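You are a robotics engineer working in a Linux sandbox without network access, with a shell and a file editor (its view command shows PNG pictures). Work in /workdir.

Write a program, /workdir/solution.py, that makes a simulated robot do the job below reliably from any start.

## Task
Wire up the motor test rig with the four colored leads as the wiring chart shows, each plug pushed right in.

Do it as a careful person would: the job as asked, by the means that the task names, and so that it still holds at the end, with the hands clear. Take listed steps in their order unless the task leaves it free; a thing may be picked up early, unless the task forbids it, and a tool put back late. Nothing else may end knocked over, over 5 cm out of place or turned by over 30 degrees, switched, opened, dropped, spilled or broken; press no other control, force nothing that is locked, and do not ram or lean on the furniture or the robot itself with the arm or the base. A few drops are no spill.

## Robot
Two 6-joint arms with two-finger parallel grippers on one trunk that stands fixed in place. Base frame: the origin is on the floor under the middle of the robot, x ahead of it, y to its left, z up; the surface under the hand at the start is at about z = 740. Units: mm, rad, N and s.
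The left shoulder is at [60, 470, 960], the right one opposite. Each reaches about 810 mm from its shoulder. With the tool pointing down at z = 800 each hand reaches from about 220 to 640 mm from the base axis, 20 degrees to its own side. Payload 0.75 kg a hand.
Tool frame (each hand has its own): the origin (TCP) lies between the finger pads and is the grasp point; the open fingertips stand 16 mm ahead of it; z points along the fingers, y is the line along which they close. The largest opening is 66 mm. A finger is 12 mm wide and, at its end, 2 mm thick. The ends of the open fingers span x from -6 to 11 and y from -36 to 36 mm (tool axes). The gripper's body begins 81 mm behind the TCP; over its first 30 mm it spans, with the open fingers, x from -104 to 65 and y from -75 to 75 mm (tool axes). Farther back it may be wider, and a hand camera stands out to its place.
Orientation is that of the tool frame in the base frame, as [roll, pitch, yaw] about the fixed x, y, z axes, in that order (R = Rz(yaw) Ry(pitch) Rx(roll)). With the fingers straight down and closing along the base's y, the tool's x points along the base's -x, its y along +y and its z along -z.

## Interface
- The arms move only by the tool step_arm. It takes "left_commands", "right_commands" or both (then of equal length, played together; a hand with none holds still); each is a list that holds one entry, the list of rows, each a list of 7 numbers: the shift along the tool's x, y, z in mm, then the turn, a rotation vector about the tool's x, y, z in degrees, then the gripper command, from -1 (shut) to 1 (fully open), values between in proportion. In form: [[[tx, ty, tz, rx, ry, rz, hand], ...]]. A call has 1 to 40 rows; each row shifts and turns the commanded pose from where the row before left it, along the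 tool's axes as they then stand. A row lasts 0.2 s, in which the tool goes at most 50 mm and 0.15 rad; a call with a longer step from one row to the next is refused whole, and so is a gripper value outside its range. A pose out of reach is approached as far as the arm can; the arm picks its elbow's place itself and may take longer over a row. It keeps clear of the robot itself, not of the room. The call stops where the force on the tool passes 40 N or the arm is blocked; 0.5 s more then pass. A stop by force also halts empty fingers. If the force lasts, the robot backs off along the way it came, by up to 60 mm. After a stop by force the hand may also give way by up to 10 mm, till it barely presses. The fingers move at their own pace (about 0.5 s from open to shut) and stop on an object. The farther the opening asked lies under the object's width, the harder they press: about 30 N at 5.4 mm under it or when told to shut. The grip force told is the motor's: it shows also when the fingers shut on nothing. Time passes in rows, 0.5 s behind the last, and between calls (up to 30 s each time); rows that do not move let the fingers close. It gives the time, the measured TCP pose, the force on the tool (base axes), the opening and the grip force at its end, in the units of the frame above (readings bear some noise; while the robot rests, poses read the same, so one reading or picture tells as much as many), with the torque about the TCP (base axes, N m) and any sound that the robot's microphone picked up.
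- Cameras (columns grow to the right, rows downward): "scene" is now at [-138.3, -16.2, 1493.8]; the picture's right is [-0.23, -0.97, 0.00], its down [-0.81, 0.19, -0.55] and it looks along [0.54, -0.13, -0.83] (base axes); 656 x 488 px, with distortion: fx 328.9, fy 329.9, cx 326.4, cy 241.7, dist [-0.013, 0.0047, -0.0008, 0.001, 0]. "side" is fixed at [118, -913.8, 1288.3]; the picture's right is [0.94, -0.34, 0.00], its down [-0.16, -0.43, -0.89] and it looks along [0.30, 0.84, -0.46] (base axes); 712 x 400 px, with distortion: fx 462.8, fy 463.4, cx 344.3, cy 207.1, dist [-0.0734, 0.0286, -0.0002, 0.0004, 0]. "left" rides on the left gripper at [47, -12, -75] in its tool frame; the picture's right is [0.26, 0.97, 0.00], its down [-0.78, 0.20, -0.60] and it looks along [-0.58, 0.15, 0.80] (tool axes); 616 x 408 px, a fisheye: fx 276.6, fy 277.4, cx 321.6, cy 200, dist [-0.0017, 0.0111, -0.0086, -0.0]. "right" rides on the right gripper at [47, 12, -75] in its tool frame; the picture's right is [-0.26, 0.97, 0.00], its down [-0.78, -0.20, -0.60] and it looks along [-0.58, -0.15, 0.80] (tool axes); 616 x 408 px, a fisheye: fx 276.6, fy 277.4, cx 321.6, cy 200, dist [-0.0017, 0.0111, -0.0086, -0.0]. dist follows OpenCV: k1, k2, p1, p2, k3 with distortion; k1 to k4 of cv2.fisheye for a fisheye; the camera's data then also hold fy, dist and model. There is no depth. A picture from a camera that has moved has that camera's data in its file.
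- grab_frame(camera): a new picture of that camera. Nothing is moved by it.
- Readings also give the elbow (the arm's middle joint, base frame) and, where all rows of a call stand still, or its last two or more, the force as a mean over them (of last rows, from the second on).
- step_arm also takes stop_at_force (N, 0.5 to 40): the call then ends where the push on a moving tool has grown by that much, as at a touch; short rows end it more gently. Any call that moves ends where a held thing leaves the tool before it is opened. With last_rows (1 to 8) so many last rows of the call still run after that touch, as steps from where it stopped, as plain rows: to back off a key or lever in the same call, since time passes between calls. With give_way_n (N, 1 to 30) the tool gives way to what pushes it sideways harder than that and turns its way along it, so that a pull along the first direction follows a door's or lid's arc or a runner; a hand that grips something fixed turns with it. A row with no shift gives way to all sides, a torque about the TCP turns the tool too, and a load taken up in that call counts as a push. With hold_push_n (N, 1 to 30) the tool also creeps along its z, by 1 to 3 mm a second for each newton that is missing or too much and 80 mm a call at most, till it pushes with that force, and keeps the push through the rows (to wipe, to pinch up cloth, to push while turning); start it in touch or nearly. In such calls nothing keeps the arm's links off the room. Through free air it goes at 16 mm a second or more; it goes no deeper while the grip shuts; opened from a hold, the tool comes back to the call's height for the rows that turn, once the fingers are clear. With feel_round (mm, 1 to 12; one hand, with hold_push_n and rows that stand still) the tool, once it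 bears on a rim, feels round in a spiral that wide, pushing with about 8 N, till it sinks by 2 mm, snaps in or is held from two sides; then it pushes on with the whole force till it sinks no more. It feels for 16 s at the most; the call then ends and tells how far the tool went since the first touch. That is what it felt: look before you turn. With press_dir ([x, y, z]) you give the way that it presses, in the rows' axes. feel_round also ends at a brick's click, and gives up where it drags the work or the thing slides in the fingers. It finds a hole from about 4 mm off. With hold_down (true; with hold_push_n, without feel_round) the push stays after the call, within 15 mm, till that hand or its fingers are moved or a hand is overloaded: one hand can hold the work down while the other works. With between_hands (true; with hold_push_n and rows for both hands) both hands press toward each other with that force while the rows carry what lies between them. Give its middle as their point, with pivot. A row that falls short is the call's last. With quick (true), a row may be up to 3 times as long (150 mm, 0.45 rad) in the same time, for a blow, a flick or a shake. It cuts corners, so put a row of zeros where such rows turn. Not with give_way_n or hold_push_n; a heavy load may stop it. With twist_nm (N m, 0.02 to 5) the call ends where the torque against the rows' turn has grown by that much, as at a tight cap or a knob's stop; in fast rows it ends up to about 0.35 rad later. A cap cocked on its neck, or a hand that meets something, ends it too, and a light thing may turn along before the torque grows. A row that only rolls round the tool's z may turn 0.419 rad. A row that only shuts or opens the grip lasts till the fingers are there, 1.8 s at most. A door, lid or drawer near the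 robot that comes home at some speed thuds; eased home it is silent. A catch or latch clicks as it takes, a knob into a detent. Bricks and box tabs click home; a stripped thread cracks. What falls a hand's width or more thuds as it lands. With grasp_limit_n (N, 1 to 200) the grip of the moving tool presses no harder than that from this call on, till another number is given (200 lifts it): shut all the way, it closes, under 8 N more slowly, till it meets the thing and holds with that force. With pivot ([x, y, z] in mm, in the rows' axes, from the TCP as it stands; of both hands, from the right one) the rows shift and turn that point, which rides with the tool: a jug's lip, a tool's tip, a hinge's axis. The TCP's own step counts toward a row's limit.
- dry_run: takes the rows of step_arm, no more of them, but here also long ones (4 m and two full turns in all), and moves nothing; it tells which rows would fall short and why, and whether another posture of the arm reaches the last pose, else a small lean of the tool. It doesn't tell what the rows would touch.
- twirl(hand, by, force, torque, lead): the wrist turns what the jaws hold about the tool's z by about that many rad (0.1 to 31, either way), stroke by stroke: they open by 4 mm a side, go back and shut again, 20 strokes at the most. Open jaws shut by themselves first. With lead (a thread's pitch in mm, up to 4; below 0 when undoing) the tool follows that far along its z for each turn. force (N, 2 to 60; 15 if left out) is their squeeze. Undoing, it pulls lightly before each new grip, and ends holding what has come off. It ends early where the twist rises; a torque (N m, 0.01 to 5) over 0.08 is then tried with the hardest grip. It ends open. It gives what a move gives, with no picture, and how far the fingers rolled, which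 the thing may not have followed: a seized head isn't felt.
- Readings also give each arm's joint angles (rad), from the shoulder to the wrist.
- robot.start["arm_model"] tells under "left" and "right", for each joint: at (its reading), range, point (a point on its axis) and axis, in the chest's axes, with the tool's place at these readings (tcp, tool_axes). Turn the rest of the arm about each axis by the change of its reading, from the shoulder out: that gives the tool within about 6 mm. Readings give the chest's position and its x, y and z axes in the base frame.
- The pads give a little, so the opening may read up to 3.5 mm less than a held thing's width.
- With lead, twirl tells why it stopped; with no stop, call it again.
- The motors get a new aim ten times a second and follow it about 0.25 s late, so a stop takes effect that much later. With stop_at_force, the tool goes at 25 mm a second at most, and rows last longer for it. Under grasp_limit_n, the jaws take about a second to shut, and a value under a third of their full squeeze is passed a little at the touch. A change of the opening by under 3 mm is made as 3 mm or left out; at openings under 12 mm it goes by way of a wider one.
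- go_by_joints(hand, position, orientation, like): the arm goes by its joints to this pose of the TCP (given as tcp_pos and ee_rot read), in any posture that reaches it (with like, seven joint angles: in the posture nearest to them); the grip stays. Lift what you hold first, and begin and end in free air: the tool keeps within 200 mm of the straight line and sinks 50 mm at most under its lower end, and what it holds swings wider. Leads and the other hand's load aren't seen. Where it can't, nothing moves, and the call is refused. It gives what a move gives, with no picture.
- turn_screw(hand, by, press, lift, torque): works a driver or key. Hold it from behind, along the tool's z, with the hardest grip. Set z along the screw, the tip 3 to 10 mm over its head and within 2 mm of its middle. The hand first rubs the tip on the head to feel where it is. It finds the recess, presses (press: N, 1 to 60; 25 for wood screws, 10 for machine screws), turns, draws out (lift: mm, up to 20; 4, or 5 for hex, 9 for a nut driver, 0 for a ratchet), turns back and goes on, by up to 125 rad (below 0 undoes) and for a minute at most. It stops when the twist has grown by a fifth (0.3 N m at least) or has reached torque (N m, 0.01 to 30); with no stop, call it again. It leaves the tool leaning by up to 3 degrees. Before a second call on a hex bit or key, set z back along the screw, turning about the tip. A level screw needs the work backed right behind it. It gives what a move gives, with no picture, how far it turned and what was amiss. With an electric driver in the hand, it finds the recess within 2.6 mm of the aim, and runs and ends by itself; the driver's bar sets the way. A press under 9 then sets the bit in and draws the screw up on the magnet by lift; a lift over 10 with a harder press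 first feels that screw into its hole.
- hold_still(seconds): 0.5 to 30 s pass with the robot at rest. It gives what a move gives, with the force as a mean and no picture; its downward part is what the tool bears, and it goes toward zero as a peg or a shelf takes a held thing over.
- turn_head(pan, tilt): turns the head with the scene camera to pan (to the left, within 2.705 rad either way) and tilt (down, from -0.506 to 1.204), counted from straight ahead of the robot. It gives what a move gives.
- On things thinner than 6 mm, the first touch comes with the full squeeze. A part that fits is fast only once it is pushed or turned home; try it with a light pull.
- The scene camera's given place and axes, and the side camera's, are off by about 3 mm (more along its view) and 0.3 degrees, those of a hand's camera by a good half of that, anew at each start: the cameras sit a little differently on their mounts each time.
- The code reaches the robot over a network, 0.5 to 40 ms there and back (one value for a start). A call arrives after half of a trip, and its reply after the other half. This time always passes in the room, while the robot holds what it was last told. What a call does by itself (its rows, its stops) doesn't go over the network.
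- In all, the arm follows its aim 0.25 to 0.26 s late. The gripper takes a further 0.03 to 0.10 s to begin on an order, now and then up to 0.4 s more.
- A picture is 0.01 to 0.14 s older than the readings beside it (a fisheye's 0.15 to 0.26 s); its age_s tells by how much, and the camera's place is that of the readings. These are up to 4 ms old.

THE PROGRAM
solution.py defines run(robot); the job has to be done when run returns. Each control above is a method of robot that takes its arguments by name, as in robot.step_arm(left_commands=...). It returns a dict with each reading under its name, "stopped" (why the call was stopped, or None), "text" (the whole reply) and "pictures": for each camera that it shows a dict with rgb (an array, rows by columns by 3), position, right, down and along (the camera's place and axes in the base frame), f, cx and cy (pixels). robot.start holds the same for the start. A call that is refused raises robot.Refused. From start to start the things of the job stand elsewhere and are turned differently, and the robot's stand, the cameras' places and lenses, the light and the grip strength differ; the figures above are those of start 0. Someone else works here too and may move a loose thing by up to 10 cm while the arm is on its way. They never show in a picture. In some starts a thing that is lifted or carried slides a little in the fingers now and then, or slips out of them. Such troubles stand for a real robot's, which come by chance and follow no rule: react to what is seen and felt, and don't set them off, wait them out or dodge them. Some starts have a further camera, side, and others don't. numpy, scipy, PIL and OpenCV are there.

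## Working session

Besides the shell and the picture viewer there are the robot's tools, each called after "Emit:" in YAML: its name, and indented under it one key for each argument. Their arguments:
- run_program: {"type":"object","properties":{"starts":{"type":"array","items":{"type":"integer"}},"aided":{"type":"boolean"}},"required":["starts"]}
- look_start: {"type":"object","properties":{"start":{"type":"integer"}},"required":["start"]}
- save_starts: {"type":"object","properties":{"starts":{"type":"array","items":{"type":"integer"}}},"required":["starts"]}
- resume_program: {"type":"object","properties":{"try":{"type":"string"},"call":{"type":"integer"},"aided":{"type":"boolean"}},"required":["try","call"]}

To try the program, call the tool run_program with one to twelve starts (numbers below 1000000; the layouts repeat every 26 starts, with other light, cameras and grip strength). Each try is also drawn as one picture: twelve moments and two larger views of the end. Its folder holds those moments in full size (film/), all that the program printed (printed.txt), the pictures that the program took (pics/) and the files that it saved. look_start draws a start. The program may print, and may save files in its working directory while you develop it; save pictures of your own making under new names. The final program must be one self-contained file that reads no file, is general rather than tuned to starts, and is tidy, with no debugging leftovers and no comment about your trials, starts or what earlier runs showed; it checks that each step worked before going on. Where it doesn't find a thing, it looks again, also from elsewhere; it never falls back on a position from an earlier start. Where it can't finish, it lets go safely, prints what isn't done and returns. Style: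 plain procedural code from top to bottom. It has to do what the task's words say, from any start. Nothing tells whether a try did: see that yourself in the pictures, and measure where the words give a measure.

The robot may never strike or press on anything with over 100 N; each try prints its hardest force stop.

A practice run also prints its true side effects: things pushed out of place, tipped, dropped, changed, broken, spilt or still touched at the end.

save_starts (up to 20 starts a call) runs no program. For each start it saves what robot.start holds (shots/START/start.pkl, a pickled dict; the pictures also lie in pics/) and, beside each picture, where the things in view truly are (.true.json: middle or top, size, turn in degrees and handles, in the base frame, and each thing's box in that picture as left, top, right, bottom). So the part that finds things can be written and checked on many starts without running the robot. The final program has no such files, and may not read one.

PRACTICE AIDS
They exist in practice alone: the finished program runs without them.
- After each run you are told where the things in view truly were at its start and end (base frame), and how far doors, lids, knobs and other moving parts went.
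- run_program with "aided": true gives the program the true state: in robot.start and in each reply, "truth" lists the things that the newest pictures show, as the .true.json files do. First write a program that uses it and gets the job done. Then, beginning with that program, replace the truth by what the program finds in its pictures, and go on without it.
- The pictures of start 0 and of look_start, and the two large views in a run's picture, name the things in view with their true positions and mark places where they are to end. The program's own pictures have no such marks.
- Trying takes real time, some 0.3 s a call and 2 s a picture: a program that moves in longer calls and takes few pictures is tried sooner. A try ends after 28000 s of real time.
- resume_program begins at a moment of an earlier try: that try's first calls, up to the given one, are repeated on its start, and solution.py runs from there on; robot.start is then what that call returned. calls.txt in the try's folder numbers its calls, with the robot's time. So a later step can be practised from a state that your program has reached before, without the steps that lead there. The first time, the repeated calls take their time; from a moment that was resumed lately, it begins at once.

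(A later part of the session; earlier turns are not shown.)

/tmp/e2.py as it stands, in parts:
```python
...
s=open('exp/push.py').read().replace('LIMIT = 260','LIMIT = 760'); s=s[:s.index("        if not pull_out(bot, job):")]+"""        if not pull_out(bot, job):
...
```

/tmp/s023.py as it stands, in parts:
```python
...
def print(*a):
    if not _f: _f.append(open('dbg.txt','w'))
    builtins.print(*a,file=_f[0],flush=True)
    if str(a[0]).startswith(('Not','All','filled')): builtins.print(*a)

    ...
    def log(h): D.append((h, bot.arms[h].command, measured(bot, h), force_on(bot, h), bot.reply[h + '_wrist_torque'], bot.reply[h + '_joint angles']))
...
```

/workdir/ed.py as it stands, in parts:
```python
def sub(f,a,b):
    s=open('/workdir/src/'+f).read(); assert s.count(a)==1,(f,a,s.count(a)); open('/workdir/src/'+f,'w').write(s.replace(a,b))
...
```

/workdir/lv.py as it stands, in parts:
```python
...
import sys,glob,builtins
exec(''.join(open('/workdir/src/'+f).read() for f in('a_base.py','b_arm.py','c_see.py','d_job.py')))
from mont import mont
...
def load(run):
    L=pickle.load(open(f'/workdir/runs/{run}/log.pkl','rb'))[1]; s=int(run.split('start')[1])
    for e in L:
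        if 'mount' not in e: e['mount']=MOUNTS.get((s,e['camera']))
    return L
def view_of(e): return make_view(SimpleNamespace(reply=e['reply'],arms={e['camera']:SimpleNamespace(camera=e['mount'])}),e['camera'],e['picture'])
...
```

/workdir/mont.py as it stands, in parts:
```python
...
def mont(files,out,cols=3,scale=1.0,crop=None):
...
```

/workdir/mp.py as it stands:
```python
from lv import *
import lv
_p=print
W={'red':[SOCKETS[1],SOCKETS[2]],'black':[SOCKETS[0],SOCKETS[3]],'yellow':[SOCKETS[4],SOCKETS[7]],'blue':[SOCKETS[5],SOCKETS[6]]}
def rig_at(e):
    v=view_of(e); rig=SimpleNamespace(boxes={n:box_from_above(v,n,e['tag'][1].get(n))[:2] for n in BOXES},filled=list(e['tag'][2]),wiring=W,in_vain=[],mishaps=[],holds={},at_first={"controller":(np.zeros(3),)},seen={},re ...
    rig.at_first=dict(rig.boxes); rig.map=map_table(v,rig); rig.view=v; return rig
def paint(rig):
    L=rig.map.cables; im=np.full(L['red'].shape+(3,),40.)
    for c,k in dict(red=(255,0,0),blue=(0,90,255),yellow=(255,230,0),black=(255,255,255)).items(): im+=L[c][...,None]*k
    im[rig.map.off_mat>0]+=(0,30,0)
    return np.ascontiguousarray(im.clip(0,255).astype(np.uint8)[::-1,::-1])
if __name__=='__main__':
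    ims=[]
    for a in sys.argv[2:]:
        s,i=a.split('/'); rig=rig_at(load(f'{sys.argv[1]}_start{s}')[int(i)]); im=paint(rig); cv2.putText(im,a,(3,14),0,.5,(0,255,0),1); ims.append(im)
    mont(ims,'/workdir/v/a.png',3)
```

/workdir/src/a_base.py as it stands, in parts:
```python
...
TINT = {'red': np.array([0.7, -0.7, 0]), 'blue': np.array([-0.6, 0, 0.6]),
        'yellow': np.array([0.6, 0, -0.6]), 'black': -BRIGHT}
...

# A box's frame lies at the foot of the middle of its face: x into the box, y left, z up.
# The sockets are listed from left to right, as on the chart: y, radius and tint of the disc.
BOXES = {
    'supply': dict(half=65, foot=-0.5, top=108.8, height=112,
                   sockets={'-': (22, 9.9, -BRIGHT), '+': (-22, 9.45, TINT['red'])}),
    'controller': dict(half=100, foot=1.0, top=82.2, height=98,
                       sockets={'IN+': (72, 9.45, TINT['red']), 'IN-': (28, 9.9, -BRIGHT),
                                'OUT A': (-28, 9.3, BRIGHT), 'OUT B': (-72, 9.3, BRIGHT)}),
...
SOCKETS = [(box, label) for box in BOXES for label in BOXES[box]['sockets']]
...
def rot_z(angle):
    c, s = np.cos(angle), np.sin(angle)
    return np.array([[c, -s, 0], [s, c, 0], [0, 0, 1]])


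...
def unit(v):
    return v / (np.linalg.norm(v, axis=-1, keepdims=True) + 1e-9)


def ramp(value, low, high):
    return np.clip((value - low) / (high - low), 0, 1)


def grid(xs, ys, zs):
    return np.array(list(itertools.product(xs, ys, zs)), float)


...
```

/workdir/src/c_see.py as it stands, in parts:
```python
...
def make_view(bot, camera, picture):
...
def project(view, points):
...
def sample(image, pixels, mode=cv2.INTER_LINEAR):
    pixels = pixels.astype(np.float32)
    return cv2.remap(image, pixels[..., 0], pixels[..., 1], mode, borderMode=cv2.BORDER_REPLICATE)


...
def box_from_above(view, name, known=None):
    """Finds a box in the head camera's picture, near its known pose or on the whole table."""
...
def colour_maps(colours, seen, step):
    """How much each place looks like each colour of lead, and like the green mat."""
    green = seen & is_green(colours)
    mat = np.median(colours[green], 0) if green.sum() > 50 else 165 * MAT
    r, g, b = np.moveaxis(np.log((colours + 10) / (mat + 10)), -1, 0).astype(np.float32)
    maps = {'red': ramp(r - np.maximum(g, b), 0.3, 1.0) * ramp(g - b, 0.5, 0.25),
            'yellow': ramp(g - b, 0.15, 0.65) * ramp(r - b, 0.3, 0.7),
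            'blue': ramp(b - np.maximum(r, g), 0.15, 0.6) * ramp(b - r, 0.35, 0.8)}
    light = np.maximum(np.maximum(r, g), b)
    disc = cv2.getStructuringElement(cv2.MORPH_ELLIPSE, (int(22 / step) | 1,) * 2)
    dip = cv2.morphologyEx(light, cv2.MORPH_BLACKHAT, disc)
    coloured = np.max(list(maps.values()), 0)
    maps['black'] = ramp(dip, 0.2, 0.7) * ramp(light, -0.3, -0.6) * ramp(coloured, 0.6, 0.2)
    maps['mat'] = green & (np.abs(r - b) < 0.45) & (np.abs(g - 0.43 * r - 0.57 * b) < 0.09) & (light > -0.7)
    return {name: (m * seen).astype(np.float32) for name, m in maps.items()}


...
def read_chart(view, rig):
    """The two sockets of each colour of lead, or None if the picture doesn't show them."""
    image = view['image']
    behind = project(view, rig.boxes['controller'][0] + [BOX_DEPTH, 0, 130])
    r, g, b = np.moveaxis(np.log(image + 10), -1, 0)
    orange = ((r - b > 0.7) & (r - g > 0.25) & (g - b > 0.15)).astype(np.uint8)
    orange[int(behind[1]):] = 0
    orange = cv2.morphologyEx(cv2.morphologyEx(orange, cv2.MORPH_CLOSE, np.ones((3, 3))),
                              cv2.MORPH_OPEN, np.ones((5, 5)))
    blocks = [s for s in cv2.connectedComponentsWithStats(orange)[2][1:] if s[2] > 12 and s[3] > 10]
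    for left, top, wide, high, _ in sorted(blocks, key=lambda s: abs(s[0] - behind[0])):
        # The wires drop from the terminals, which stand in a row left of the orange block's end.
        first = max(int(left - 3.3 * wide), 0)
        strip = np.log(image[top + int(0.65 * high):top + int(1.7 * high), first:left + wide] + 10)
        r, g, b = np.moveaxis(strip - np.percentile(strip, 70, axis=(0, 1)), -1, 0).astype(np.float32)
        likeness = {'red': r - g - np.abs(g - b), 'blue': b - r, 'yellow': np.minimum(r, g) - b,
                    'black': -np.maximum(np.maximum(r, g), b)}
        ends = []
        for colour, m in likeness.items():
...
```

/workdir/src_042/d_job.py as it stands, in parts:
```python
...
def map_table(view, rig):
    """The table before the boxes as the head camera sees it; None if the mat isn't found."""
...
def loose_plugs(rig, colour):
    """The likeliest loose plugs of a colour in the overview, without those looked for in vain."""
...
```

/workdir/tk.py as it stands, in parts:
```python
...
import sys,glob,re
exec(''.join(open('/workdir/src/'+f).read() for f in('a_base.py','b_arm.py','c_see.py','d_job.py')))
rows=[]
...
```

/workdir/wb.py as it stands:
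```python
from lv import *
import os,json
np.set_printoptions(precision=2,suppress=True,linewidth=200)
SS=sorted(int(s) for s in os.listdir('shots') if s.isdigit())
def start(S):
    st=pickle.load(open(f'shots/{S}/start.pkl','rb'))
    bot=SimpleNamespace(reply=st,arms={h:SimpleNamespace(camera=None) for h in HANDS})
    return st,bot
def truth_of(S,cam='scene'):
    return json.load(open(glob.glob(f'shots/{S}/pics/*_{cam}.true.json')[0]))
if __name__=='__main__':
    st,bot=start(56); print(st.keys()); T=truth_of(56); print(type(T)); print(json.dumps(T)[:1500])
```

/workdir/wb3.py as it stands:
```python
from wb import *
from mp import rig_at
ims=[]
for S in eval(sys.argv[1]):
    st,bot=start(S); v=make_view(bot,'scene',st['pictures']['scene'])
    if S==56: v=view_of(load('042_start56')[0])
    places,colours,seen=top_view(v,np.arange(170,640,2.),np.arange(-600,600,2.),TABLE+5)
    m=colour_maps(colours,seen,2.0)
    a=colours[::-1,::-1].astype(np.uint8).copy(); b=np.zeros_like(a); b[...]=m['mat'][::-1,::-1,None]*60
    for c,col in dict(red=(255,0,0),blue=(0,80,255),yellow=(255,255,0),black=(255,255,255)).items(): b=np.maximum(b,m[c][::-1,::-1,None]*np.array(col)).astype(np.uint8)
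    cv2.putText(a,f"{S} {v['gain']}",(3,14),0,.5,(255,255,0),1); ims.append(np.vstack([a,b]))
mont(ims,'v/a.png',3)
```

View /workdir/v/a.png

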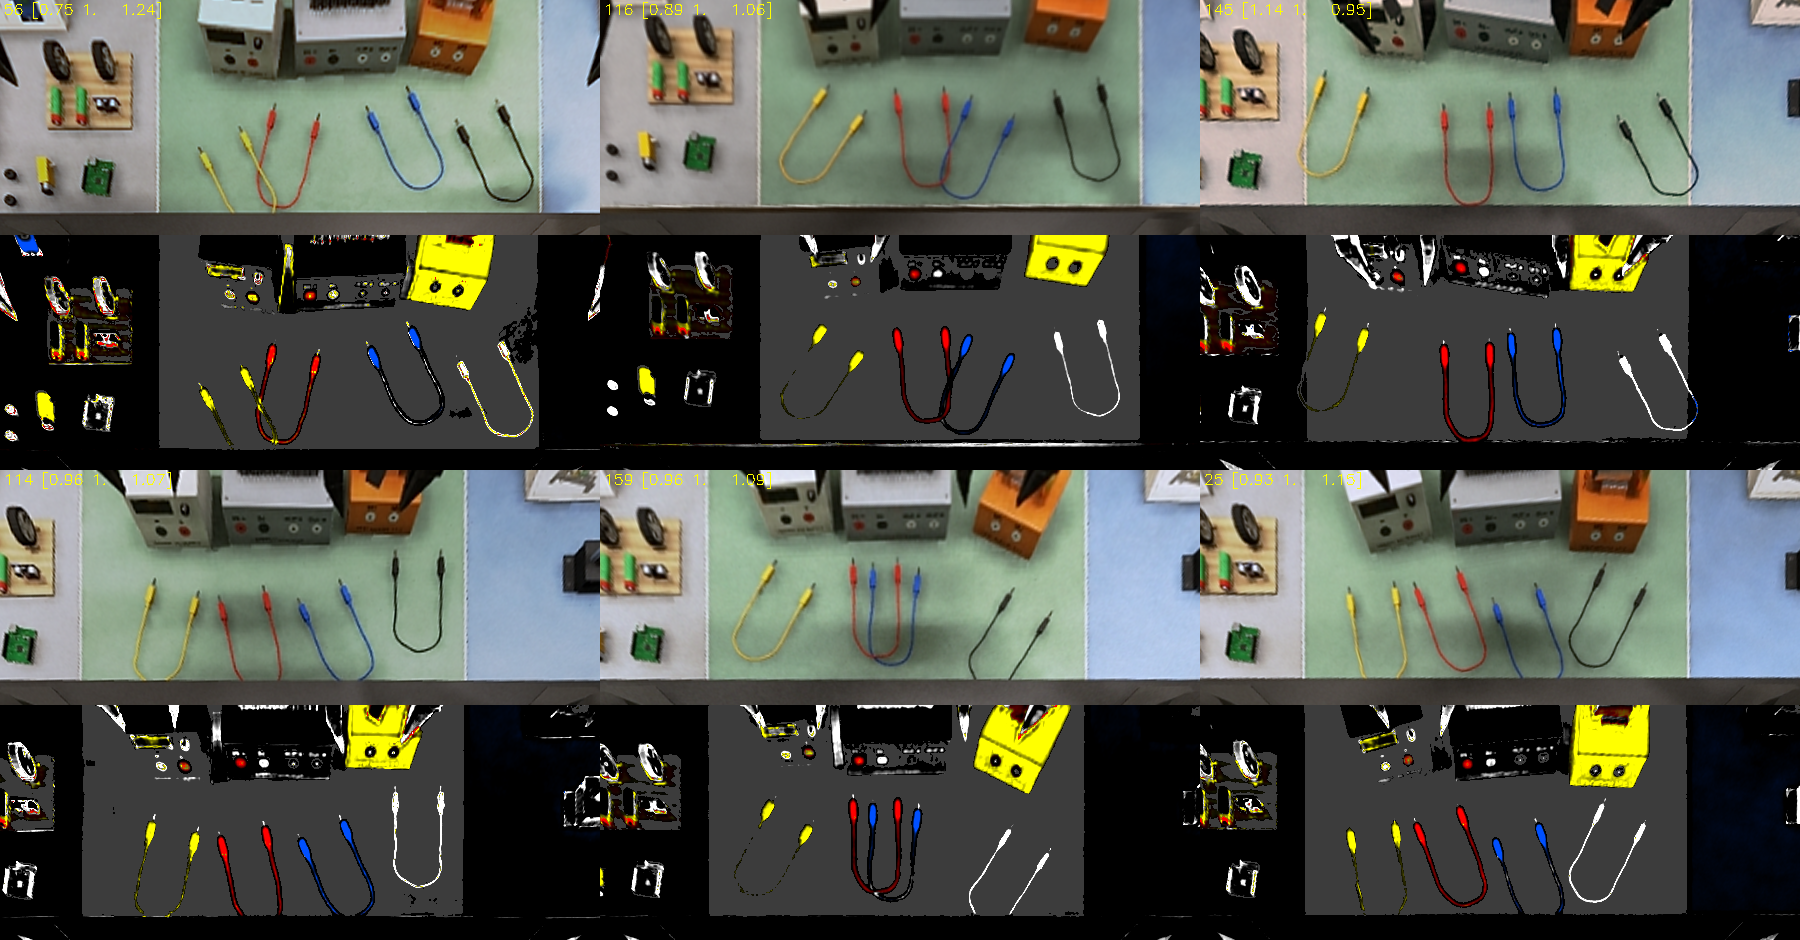

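```bash
cd /workdir; python - <<'E'
from ed import *
sub('c_see.py',"""    light = np.maximum(np.maximum(r, g), b)
""","""    light = np.maximum(np.maximum(r, g), b)
    maps = {name: m * ramp(light, -1.2, -0.7) for name, m in maps.items()}
""")
sub('c_see.py',"""green & (np.abs(r - b) < 0.45) & (np.abs(g - 0.43 * r - 0.57 * b) < 0.09) & (light > -0.7)""","""(np.abs(r - b) < 0.28) & (np.abs(g - 0.43 * r - 0.57 * b) < 0.075) & (light > -0.7)""")
E
cat > wb4.py <<'E'
from wb import *
from multiprocessing import Pool
import builtins
def one(S):
    st,bot=start(S); v=make_view(bot,'scene',st['pictures']['scene'])
    T=sum([truth_of(S,c)['things'] for c in('scene','left','right')],[])
    W={c:[0,1] for c in TINT}
    rig=SimpleNamespace(boxes={},filled=[],in_vain=[],wiring=W)
    sh=[]
    for n,tn in(('supply','bench supply'),('controller','speed controller'),('motor','motor stand')):
        C=[t for t in T if t['name']==tn]
        if not C: return None
        C=C[0]; Q=rot_z(np.radians(C['yaw']+90)); rig.boxes[n]=np.array([*C['centre'][:2],740.])-(59.5 if n=='supply' else 65)*Q[:,0],Q
    rig.map=map_table(v,rig)
    if not rig.map: return S,'nomap'
    P=rig.map.places[rig.map.off_mat==0]
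    res=[]
    for c in TINT:
        tr=np.array([t['centre'] for t in T if t['name']==c+' plug'])
        sp=loose_plugs(rig,c)
        res.append([(s.score,np.linalg.norm((tr-s.p)[:,:2],axis=1).min()) for s in sp]+[(0,99)]*(2-len(sp)))
    return S,P[:,0].min(),np.ptp(P[:,1]),np.array(res)
if __name__=='__main__':
    R=[r for r in Pool(2).map(one,SS) if r]
    print([r for r in R if len(r)==2]); R=[r for r in R if len(r)>2]
    print('front',np.percentile([r[1] for r in R],[0,5,50,95,100]),'width',np.percentile([r[2] for r in R],[0,5,50,95,100]),[(r[0],r[2]) for r in R if abs(r[2]-764)>16])
    A=np.array([r[3] for r in R]); print(np.percentile(A[...,0].min(-1),[0,3,10,50],axis=0))
    for r in R:
        if r[3][...,0].min()<.85 or r[3][...,1].max()>15: print(r[0],r[3].reshape(4,4).tolist().__repr__()[:0],r[3].ravel())
E
python wb4.py 2>&1 | tail -40
```

```text
[]
front [208. 211. 220. 239. 244.] width [632. 747. 756. 762. 764.] [(12, np.float64(708.0)), (20, np.float64(706.0)), (56, np.float64(632.0)), (122, np.float64(646.0)), (174, np.float64(746.0))]
[[0.99 0.95 0.47 0.67]
 [1.01 1.01 0.97 1.02]
 [1.05 1.03 1.04 1.07]
 [1.1  1.13 1.11 1.16]]
15  [1.09 2.   1.06 2.   1.12 1.41 1.11 1.   0.88 7.28 0.47 6.32 1.25 1.   1.17 2.24]
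56  [1.11 6.08 1.11 5.   1.07 4.12 1.06 6.32 1.09 5.1  1.06 6.   1.13 9.06 0.68 7.07]
122  [1.13 7.   1.12 7.07 1.04 7.28 0.95 8.54 1.07 7.07 1.02 6.08 1.15 7.28 0.67 8.  ]
128  [  1.06   4.24   1.03   4.47   1.03   3.16   0.96   3.61   1.18   3.61   1.07   3.16   1.11   4.47   1.05 529.64]
173  [  1.14   4.12   1.12   3.16   1.18   4.     1.12   5.39   1.15   2.24   1.15   2.24   1.23   2.83   1.23 425.41]
```

```bash
cd /workdir; python wb3.py 56,122,12,20,15,128 2>&1 | tail -5
```

```text
(no output)
```

View /workdir/v/a.png

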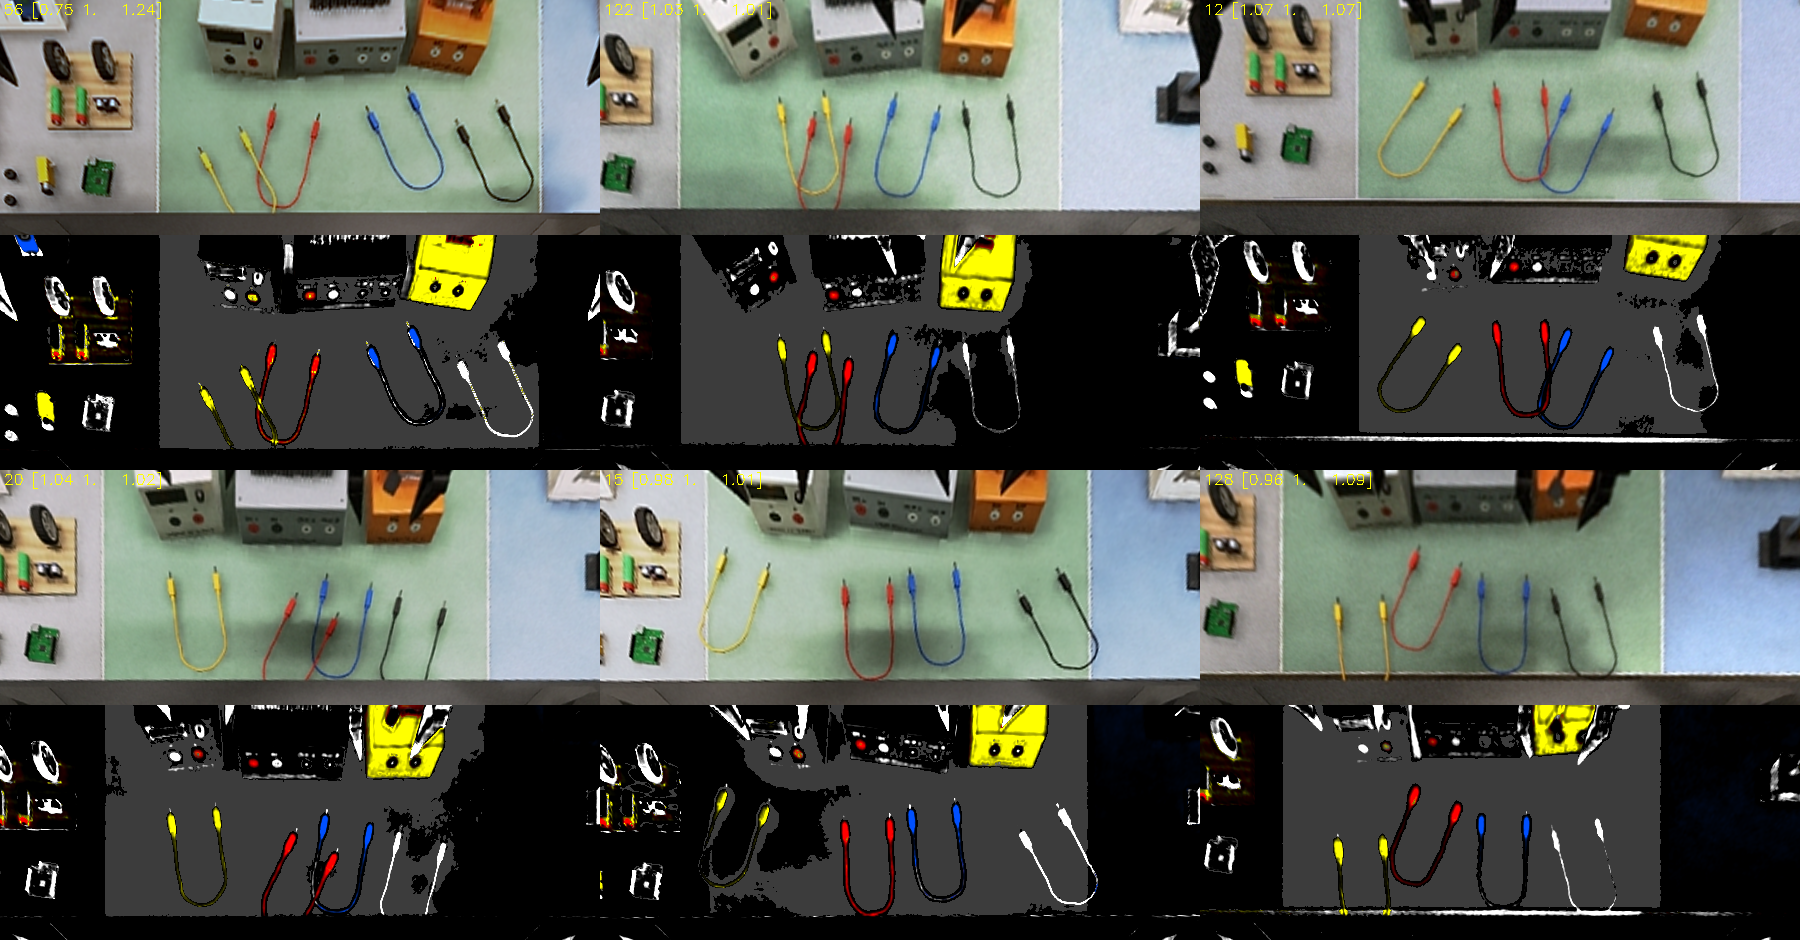

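```bash
cd /workdir; python - <<'E'
from ed import *
sub('c_see.py',"""(np.abs(g - 0.43 * r - 0.57 * b) < 0.075)""","""(np.abs(g - 0.43 * r - 0.57 * b) < 0.13)""")
E
python wb4.py 2>&1 | tail -40; python wb3.py 56,122,12,173,15,128 2>&1 | tail -5
```

```text
[]
front [204. 208. 218. 233. 240.] width [ 754.  754.  762.  825. 1086.] [(18, np.float64(1034.0)), (19, np.float64(1086.0)), (116, np.float64(880.0)), (131, np.float64(880.0)), (135, np.float64(992.0))]
[[0.99 0.95 0.88 1.02]
 [1.01 1.01 0.97 1.04]
 [1.05 1.03 1.04 1.08]
 [1.1  1.13 1.11 1.16]]
128  [  1.06   4.24   1.03   4.47   1.03   3.16   0.96   3.61   1.18   3.61   1.07   3.16   1.11   4.47   1.05 529.64]
173  [  1.14   4.12   1.12   3.16   1.18   4.     1.12   5.39   1.15   2.24   1.15   2.24   1.23   2.83   1.23 425.41]
```

View /workdir/v/a.png

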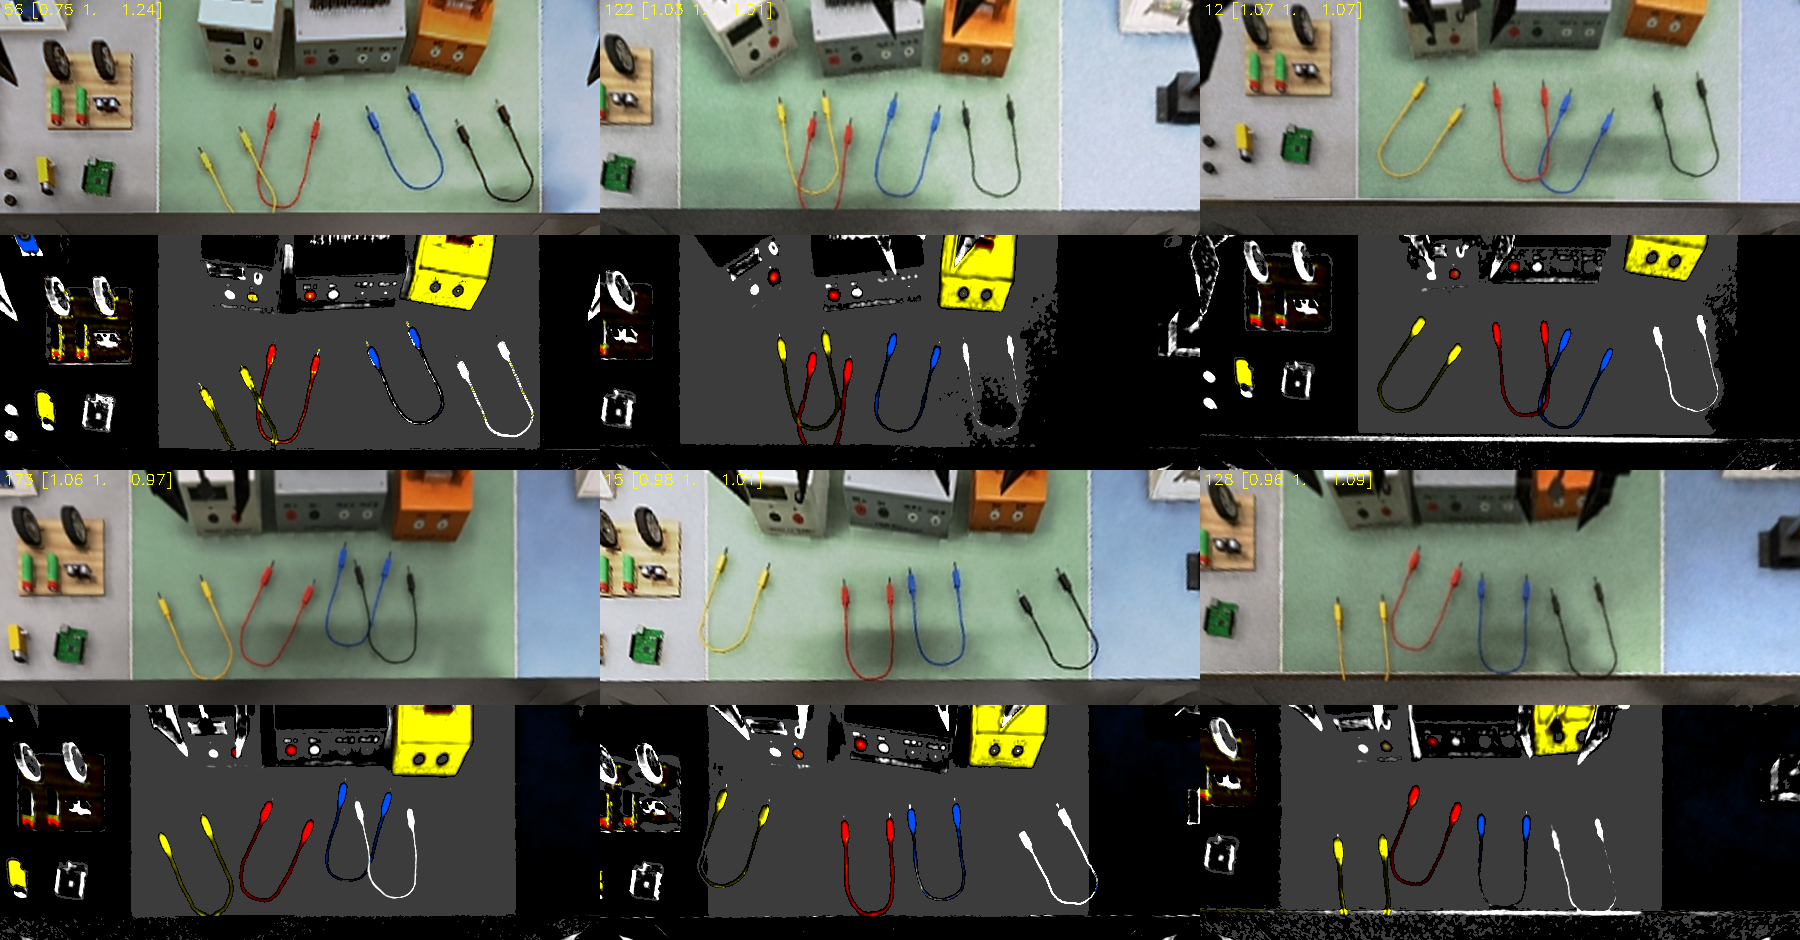

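```bash
cd /workdir; python - <<'E'
from ed import *
sub('c_see.py',"""    maps['mat'] = (np.abs(r - b) < 0.28) & (np.abs(g - 0.43 * r - 0.57 * b) < 0.13) & (light > -0.7)
""","""    paling = 0.075 + 0.05 * ramp(light, 0, 0.25)   # bright light bleaches the mat
    maps['mat'] = (np.abs(r - b) < 0.28) & (np.abs(g - 0.43 * r - 0.57 * b) < paling) & (light > -0.7)
""")
E
python wb4.py 2>&1 | tail -40
```

```text
[]
front [208. 211. 220. 236. 240.] width [708. 754. 762. 768. 880.] [(122, np.float64(708.0)), (131, np.float64(880.0))]
[[0.99 0.95 0.88 1.02]
 [1.01 1.01 0.97 1.04]
 [1.05 1.03 1.04 1.08]
 [1.1  1.13 1.11 1.16]]
128  [  1.06   4.24   1.03   4.47   1.03   3.16   0.96   3.61   1.18   3.61   1.07   3.16   1.11   4.47   1.05 529.64]
173  [  1.14   4.12   1.12   3.16   1.18   4.     1.12   5.39   1.15   2.24   1.15   2.24   1.23   2.83   1.23 425.41]
```

```bash
cd /workdir; cat > wb5.py <<'E'
from lv import *
from multiprocessing import Pool
import builtins,io,contextlib,os
np.set_printoptions(precision=2,suppress=True,linewidth=200)
def one(run):
    L=load(run); G={}
    with contextlib.redirect_stdout(io.StringIO()):
        v=view_of(L[0]); B={n:box_from_above(v,n) for n in BOXES}
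        rig=SimpleNamespace(boxes={n:b[:2] for n,b in B.items()},filled=[]); m=map_table(v,rig); w=read_chart(v,rig)
    for e in L:
        v=view_of(e); G.setdefault((e['camera'],e['tag'][0]),[]).append(np.r_[np.log(v['gain'][[0,2]]),v['nmat']])
    dev={}
    for (c,t),g in G.items():
        ref=np.median(np.vstack([x for (cc,tt),x in G.items() if cc==c]),0); g=np.array(g); ok=g[:,2]>100
        dev.setdefault(t,[]).extend(np.c_[np.abs(g[:,:2]-ref[:2]).max(1)*ok,~ok].tolist())
    return run,[round(b[2],2) for b in B.values()],m and np.ptp(m.places[m.off_mat==0][:,1]),w and w['yellow'][0][1]+w['yellow'][1][1]+w['red'][0][1]+w['red'][1][1],dev
if __name__=='__main__':
    R=Pool(2).map(one,[os.path.basename(d) for d in sorted(glob.glob('runs/04[12]_*'))])
    for r in R: print(*r[:4])
    for t in set(sum([list(r[4]) for r in R],[])):
        d=np.array(sum([r[4].get(t,[]) for r in R],[])); print(t,len(d),np.percentile(d[:,0],[50,90,99,100]),d[:,1].mean())
E
python wb5.py; python wb3.py 131,152,18 >/dev/null
```

```text
041_start27 [np.float64(0.92), np.float64(0.95), np.float64(0.96)] 758.0 OUT AM2+IN+
041_start28 [np.float64(0.89), np.float64(1.0), np.float64(1.0)] 758.0 OUT AM2+IN+
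041_start30 [np.float64(0.93), np.float64(0.93), np.float64(0.99)] 760.0 OUT AM2+IN+
041_start31 [np.float64(0.95), np.float64(0.94), np.float64(1.0)] 758.0 OUT AM2+IN+
041_start37 [np.float64(0.91), np.float64(0.93), np.float64(1.0)] 766.0 OUT AM2+IN+
041_start39 [np.float64(0.89), np.float64(0.96), np.float64(1.0)] 770.0 OUT AM2+IN+
041_start42 [np.float64(0.83), np.float64(0.96), np.float64(1.0)] 756.0 OUT AM2+IN+
041_start43 [np.float64(0.9), np.float64(0.91), np.float64(0.96)] 760.0 OUT AM2+IN+
041_start44 [np.float64(0.8), np.float64(0.95), np.float64(1.0)] 762.0 OUT AM2+IN+
041_start46 [np.float64(0.91), np.float64(0.96), np.float64(0.96)] 762.0 OUT AM2+IN+
041_start50 [np.float64(0.9), np.float64(0.92), np.float64(0.98)] 760.0 OUT AM2+IN+
041_start51 [np.float64(0.84), np.float64(0.92), np.float64(1.0)] 758.0 OUT AM2+IN+
042_start52 [np.float64(0.86), np.float64(0.97), np.float64(0.93)] 762.0 None
042_start53 [np.float64(0.91), np.float64(0.96), np.float64(0.95)] 764.0 OUT AM2+IN+
042_start54 [np.float64(0.9), np.float64(1.0), np.float64(1.0)] 756.0 OUT AM2+IN+
042_start55 [np.float64(0.96), np.float64(0.93), np.float64(1.0)] 764.0 OUT AM2+IN+
042_start56 [np.float64(0.9), np.float64(0.93), np.float64(0.94)] 762.0 None
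042_start57 [np.float64(0.93), np.float64(0.95), np.float64(1.0)] 762.0 OUT AM2+IN+
042_start58 [np.float64(0.85), np.float64(0.94), np.float64(1.0)] 756.0 OUT AM2+IN+
042_start59 [np.float64(0.92), np.float64(0.95), np.float64(0.87)] 758.0 None
042_start60 [np.float64(0.89), np.float64(0.92), np.float64(1.0)] 760.0 OUT AM2+IN+
042_start61 [np.float64(0.99), np.float64(0.93), np.float64(1.0)] 756.0 OUT AM2+IN+
042_start62 [np.float64(0.93), np.float64(0.96), np.float64(1.0)] 760.0 OUT AM2+IN+
042_start64 [np.float64(0.98), np.float64(0.94), np.float64(0.98)] 890.0 OUT AM2+IN+
cable 66 [0.01 0.03 0.03 0.03] 0.0
box 198 [0.01 0.04 0.08 0.09] 0.015151515151515152
check 365 [0.01 0.04 0.08 0.09] 0.00821917808219178
hover 283 [0.02 0.05 0.09 0.13] 0.0
again 1 [0. 0. 0. 0.] 0.0
socket 605 [0.01 0.04 0.06 0.07] 0.0
survey 388 [0.   0.   0.01 0.02] 0.0
near 550 [0.01 0.04 0.09 0.13] 0.0
```

View /workdir/v/a.png

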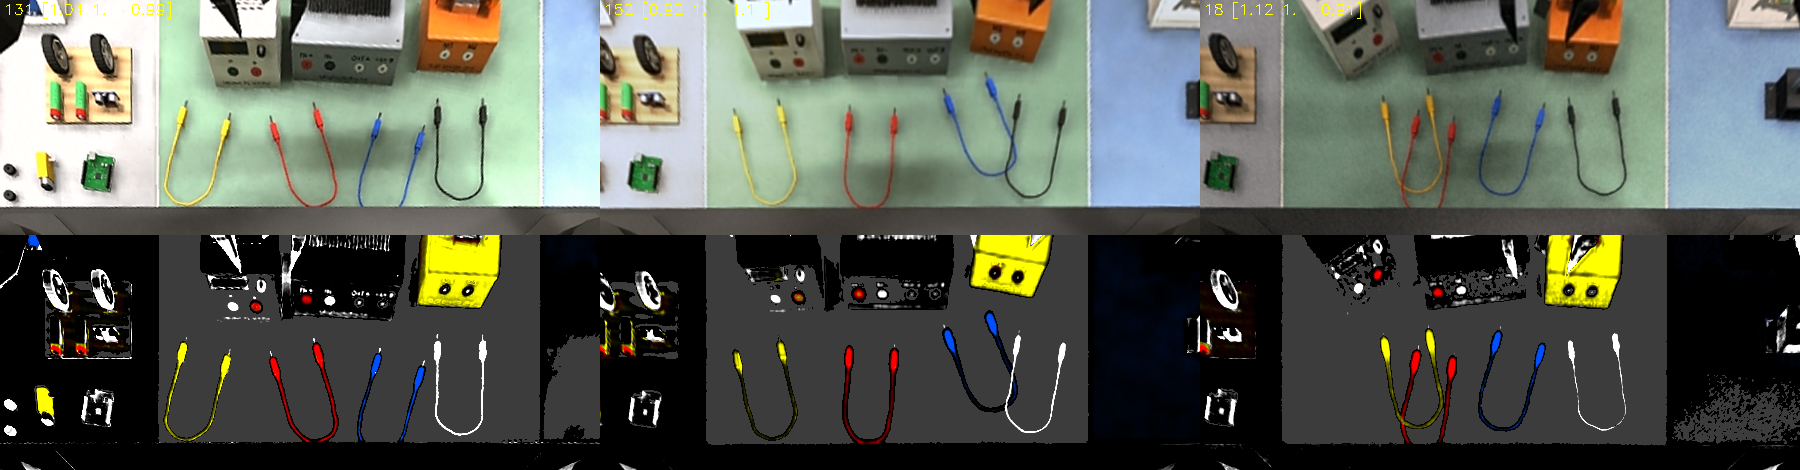

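```bash
cd /workdir; python - <<'E'
from ed import *
sub('c_see.py',"""    maps['mat'] = (np.abs(r - b) < 0.28) & (np.abs(g - 0.43 * r - 0.57 * b) < paling) & (light > -0.7)
""","""    maps['mat'] = (r - b < 0.28) & (b - g < 0.14) & (np.abs(g - 0.43 * r - 0.57 * b) < paling) & (light > -0.7)
""")
E
python wb4.py 2>&1 | head -2; for s in 52 59; do grep -c chart runs/042_start$s/dbg.txt; grep chart runs/042_start$s/dbg.txt; done; cat > ch.py <<'E'
from lv import *
ims=[]
for a in sys.argv[1:]:
    run,i=a.split('/'); v=view_of(load(run)[int(i)]); rig=SimpleNamespace(boxes={'controller':box_from_above(v,'controller')[:2]})
    print(a,read_chart(v,rig)); x,y=project(v,rig.boxes['controller'][0]+[130,0,130]).astype(int)
    im=v['image'][max(y-100,0):y+10,x-90:x+90]; r,g,b=np.moveaxis(np.log(im+10),-1,0); o=(r-b>.7)&(r-g>.25)&(g-b>.15)
    ims.append(cv2.resize(np.vstack([im.clip(0,255),o[...,None]*[255,255,255]]).astype(np.uint8),None,fx=3,fy=3,interpolation=cv2.INTER_CUBIC))
mont(ims,'v/a.png',3)
E
python ch.py 042_start52/0 042_start56/0 042_start59/0
```

```text
[]
front [208. 211. 220. 236. 240.] width [708. 753. 762. 768. 770.] [(12, np.float64(712.0)), (122, np.float64(708.0))]
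2
   chart [(9, 'black', 0.94), (17, 'red', 0.32), (37, 'red', 0.49), (46, 'black', 0.97), (55, 'yellow', 0.26), (62, 'blue', 0.24), (78, 'yellow', 0.29), (82, 'blue', 0.09)]
   chart [(22, 'black', 0.78), (30, 'red', 0.31), (50, 'red', 0.37), (57, 'black', 0.84), (68, 'yellow', 0.25), (76, 'blue', 0.27), (97, 'blue', 0.19), (104, 'yellow', 0.27)]
1
   chart [(13, 'black', 2.08), (21, 'red', 0.55), (43, 'red', 0.61), (52, 'black', 1.9), (62, 'yellow', 0.66), (71, 'blue', 0.64), (93, 'blue', 0.36), (102, 'yellow', 0.55)]
   chart [(9, 'black', 0.94), (17, 'red', 0.32), (37, 'red', 0.49), (46, 'black', 0.97), (55, 'yellow', 0.26), (62, 'blue', 0.24), (78, 'yellow', 0.29), (82, 'blue', 0.09)]
042_start52/0 None
   chart [(19, 'black', 1.34), (19, 'yellow', 0.68), (48, 'red', 0.62), (57, 'black', 1.87), (57, 'red', 1.13), (58, 'blue', 0.18), (67, 'yellow', 0.77), (76, 'blue', 0.42)]
   chart [(0, 'blue', 0.01), (15, 'blue', 0.01), (40, 'red', 0.01), (63, 'yellow', 0.06), (67, 'black', 0.03), (71, 'black', 0.03), (73, 'red', 0.02), (73, 'yellow', 0.13)]
042_start56/0 None
   chart [(13, 'black', 2.06), (21, 'red', 0.52), (43, 'red', 0.58), (52, 'black', 1.88), (52, 'yellow', 0.58), (62, 'yellow', 0.68), (71, 'blue', 0.62), (93, 'blue', 0.35)]
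   chart [(0, 'blue', 0.02), (28, 'blue', 0.02), (47, 'black', 0.03), (53, 'black', 0.06), (59, 'red', 0.0), (67, 'yellow', 0.05), (69, 'red', 0.04), (71, 'yellow', 0.1)]
042_start59/0 None
```

View /workdir/v/a.png

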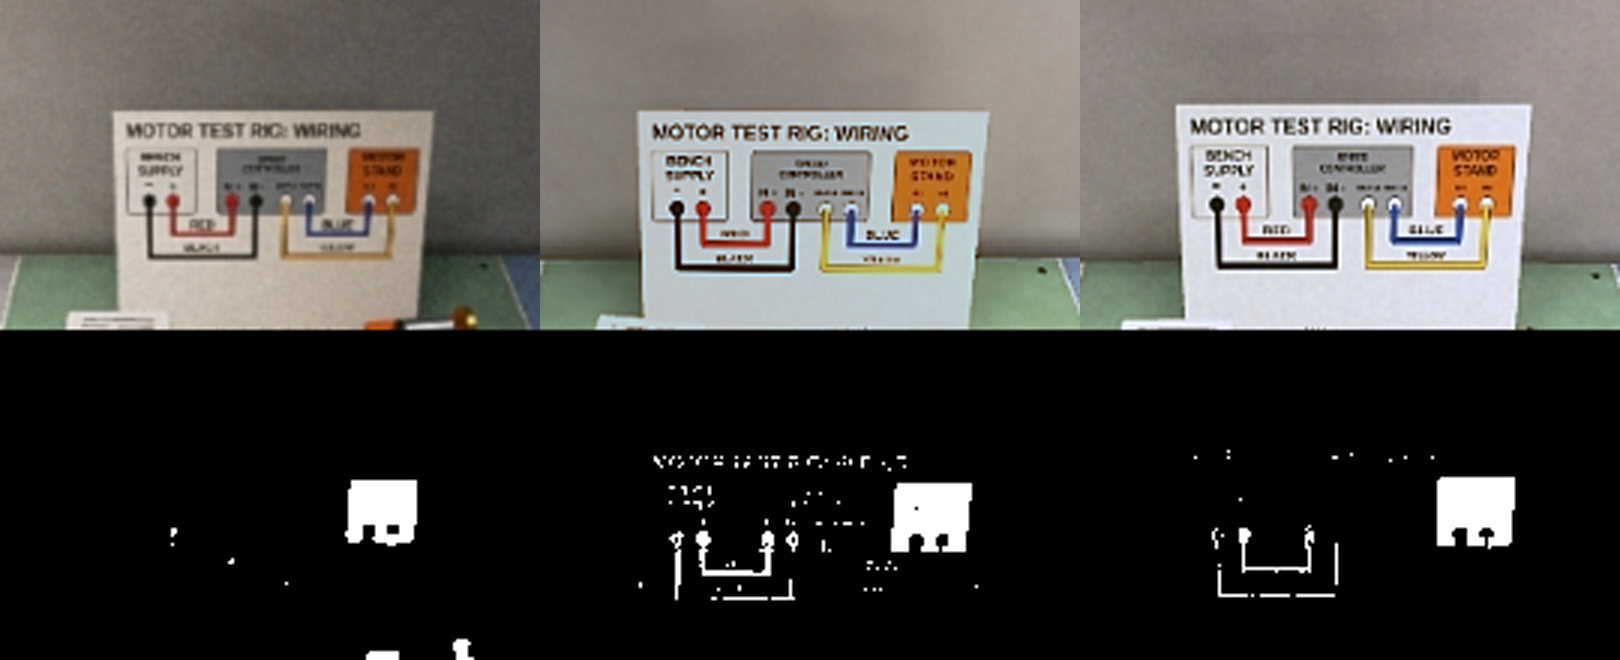

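```bash
cd /workdir; python - <<'E'
from ed import *
s=open('src/c_see.py').read(); i=s.index("    for left, top, wide, high, _ in sorted(blocks")
s=s[:i]+'''    ink = 1 - (image + 1) / (cv2.morphologyEx(image, cv2.MORPH_CLOSE, np.ones((1, 7))) + 1)
    for left, top, wide, high, _ in sorted(blocks, key=lambda s: abs(s[0] - behind[0])):
        # The wires drop from a row of terminals, the last of which is in the motor's orange block.
        ends = [left, top] + grid(np.arange(0.5, 0.85, 0.02), np.arange(1, 1.25, 0.06), [0])[:, :2] * [wide, high]
        spans = grid(np.arange(3, 4.1, 0.03), np.arange(-0.8, 0.81, 0.08), [0])[:, :2] * wide
        wires = ends[:, None, None] + spans[:, None] * (TERMINALS[:, None] - 1)
        inks = np.mean([sample(ink, wires.reshape(len(ends), -1, 2) + [0, down * high])
                        for down in np.linspace(0, 0.2, 5)], 0).reshape(-1, len(SOCKETS), 3)
        inks = inks[np.argmax(np.log(inks.max(-1) + 0.02).sum(1))]
        colours = np.array(list(INK))[np.argmax(inks @ unit(np.array(list(INK.values()))).T, 1)]
        print('   chart', colours, inks.max(-1) * 100)  #D
        view['inks'] = inks  #D
        wiring = {colour: [s for s, other in zip(SOCKETS, colours) if other == colour] for colour in INK}
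        if inks.max(-1).min() > 0.15 and all(len({s[0] for s in pair}) == len(pair) == 2 for pair in wiring.values()):
            return wiring
    return None
'''
s=s.replace("""cv2.morphologyEx(orange, cv2.MORPH_CLOSE, np.ones((3, 3))),
                              cv2.MORPH_OPEN, np.ones((5, 5)))""","""cv2.morphologyEx(orange, cv2.MORPH_CLOSE, np.ones((3, 3))),
                              cv2.MORPH_OPEN, np.ones((5, 5)))""")
open('src/c_see.py','w').write(s)
sub('a_base.py',"""
# A box's frame lies""","""# What shares of the paper's red, green and blue the chart's wires take, and where they stand in their row.
INK = {'red': (0.2, 0.7, 0.7), 'blue': (0.65, 0.5, 0.2), 'yellow': (0.05, 0.2, 0.6), 'black': (0.8, 0.8, 0.8)}
TERMINALS = np.array([0, 0.093, 0.337, 0.433, 0.555, 0.652, 0.905, 1])

# A box's frame lies""")
E
cat > ch2.py <<'E'
from lv import *
from mp import W
from multiprocessing import Pool
import io,contextlib,os,time
np.set_printoptions(precision=2,suppress=True,linewidth=200)
def one(run):
    try: L=[e for e in load(run) if e['camera']=='scene']
    except Exception as x: return []
    out=[]
    for i in sorted({0,1,len(L)//2,len(L)-1}&set(range(len(L)))):
      with contextlib.redirect_stdout(io.StringIO()):
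        v=view_of(L[i]); 
        if i==0: rig=SimpleNamespace(boxes={'controller':box_from_above(v,'controller')[:2]})
        t=time.time(); w=read_chart(v,rig); out.append((run,i,0 if w is None else 1 if w==W else -1,v.get('inks'),time.time()-t))
    return out
if __name__=='__main__':
    runs={d.split('start')[1]:os.path.basename(d) for d in sorted(glob.glob('runs/0[34]*')) if os.path.exists(d+'/log.pkl')}
    R=sum(Pool(2).map(one,runs.values()),[]); print(len(runs),len(R),Counter(r[2] for r in R),[r[:3] for r in R if r[2]<1],np.mean([r[4] for r in R]))
    I=np.array([r[3] for r in R if r[3] is not None]); print(np.median(I,0).ravel()); print(np.percentile(I.max(-1),[0,5],axis=0))
    c=np.sort(unit(I)@unit(np.array(list(INK.values()))).T,-1); print(np.percentile(np.degrees(np.arccos(c[...,-2])-np.arccos(c[...,-1])),[0,5],axis=0))
E
python ch2.py
```

```text
54 186 Counter({0: 174, 1: 12}) [('037_start1', 0, 0), ('037_start1', 1, 0), ('037_start3', 0, 0), ('037_start3', 1, 0), ('037_start4', 0, 0), ('037_start4', 1, 0), ('032_start5', 0, 0), ('032_start5', 1, 0), ('032_start5', 3, 0), ('032_start5', 5, 0), ('037_start6', 0, 0), ('037_start6', 1, 0), ('030_start8', 0, 0), ('030_start8', 1, 0), ('037_start9', 0, 0), ('037_start9', 1, 0), ('037_start0', 0, 0), ('037_start0', 1, 0), ('032_start13', 1, 0), ('032_start13', 2, 0), ('032_start13', 3, 0), ('037_start19', 1, 0), ('037_start21', 0, 0), ('037_start21', 1, 0), ('037_start7', 0, 0), ('037_start7', 1, 0), ('037_start15', 0, 0), ('037_start15', 1, 0), ('037_start23', 0, 0), ('037_start23', 1, 0), ('041_start28', 0, 0), ('041_start28', 1, 0), ('041_start28', 7, 0), ('041_start28', 13, 0), ('041_start31', 0, 0), ('041_start31', 1, 0), ('041_start31', 6, 0), ('041_start31', 11, 0), ('038_start34', 0, 0), ('038_start34',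 1, 0), ('038_start34', 10, 0), ('038_start34', 19, 0), ('038_start36', 0, 0), ('038_start36', 1, 0), ('038_start36', 6, 0), ('038_start36', 12, 0), ('041_start37', 0, 0), ('041_start37', 1, 0), ('041_start37', 6, 0), ('041_start37', 11, 0), ('041_start39', 0, 0), ('041_start39', 1, 0), ('041_start39', 10, 0), ('041_start39', 19, 0), ('038_start40', 0, 0), ('038_start40', 1, 0), ('038_start40', 5, 0), ('038_start40', 10, 0), ('041_start42', 0, 0), ('041_start42', 1, 0), ('041_start42', 6, 0), ('041_start42', 11, 0), ('041_start43', 0, 0), ('041_start43', 1, 0), ('041_start43', 6, 0), ('041_start43', 12, 0), ('041_start44', 0, 0), ('041_start44', 1, 0), ('041_start44', 5, 0), ('041_start44', 10, 0), ('041_start46', 0, 0), ('041_start46', 1, 0), ('041_start46', 6, 0), ('041_start46', 11, 0), ('038_start48', 0, 0), ('038_start48', 1, 0), ('038_start48', 6, 0), ('038_start48', 11, 0), ('040_start26', 0, 0), ('040_start26', 1, 0), ('040_start26', 5, 0), ('040_start26', 10, 0), ('041_start27', 0, 0), ('041_start27', 1, 0), ('041_start27', 7, 0), ('041_start27', 13, 0), ('040_start29', 0, 0), ('040_start29', 1, 0), ('040_start29', 5, 0), ('040_start29', 10, 0), ('041_start30', 0, 0), ('041_start30', 1, 0), ('041_start30', 8, 0), ('041_start30', 16, 0), ('040_start32', 0, 0), ('040_start32', 1, 0), ('040_start32', 8, 0), ('040_start32', 16, 0), ('040_start33', 0, 0), ('040_start33', 1, 0), ('040_start33', 9, 0), ('040_start33', 18, 0), ('040_start35', 0, 0), ('040_start35', 1, 0), ('040_start35', 6, 0), ('040_start35', 11, 0), ('040_start38', 0, 0), ('040_start38', 1, 0), ('040_start38', 14, 0), ('040_start38', 27, 0), ('040_start41', 0, 0), ('040_start41', 1, 0), ('040_start41', 6, 0), ('040_start41', 12, 0), ('040_start45', 0, 0), ('040_start45', 1, 0), ('040_start45', 8, 0),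 ('040_start45', 16, 0), ('040_start47', 0, 0), ('040_start47', 1, 0), ('040_start47', 7, 0), ('040_start47', 14, 0), ('040_start49', 0, 0), ('040_start49', 1, 0), ('040_start49', 6, 0), ('040_start49', 12, 0), ('041_start50', 0, 0), ('041_start50', 1, 0), ('041_start50', 10, 0), ('041_start50', 20, 0), ('041_start51', 0, 0), ('041_start51', 1, 0), ('041_start51', 6, 0), ('041_start51', 11, 0), ('042_start52', 0, 0), ('042_start52', 1, 0), ('042_start52', 6, 0), ('042_start52', 11, 0), ('042_start53', 0, 0), ('042_start53', 1, 0), ('042_start53', 6, 0), ('042_start53', 12, 0), ('042_start55', 0, 0), ('042_start55', 1, 0), ('042_start55', 5, 0), ('042_start55', 10, 0), ('042_start56', 0, 0), ('042_start56', 1, 0), ('042_start56', 30, 0), ('042_start56', 59, 0), ('042_start57', 0, 0), ('042_start57', 1, 0), ('042_start57', 7, 0), ('042_start57', 13, 0), ('042_start58', 0, 0), ('042_start58', 1, 0), ('042_start58', 6, 0), ('042_start58', 11, 0), ('042_start59', 0, 0), ('042_start59', 1, 0), ('042_start59', 6, 0), ('042_start59', 12, 0), ('042_start60', 0, 0), ('042_start60', 1, 0), ('042_start60', 6, 0), ('042_start60', 11, 0), ('042_start61', 0, 0), ('042_start61', 1, 0), ('042_start61', 9, 0), ('042_start61', 18, 0), ('042_start62', 0, 0), ('042_start62', 1, 0), ('042_start62', 6, 0), ('042_start62', 11, 0)] 0.24611502821727466
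[0.07 0.09 0.15 0.07 0.09 0.17 0.09 0.12 0.17 0.1  0.14 0.18 0.08 0.12 0.21 0.18 0.21 0.24 0.17 0.26 0.3  0.11 0.17 0.21]
[[0.   0.   0.01 0.   0.   0.01 0.01 0.  ]
 [0.01 0.01 0.01 0.01 0.01 0.03 0.02 0.01]]
[[0.23 0.   0.03 0.   0.   0.09 0.01 0.  ]
 [1.61 0.83 0.42 1.42 0.83 0.82 1.2  0.75]]
```

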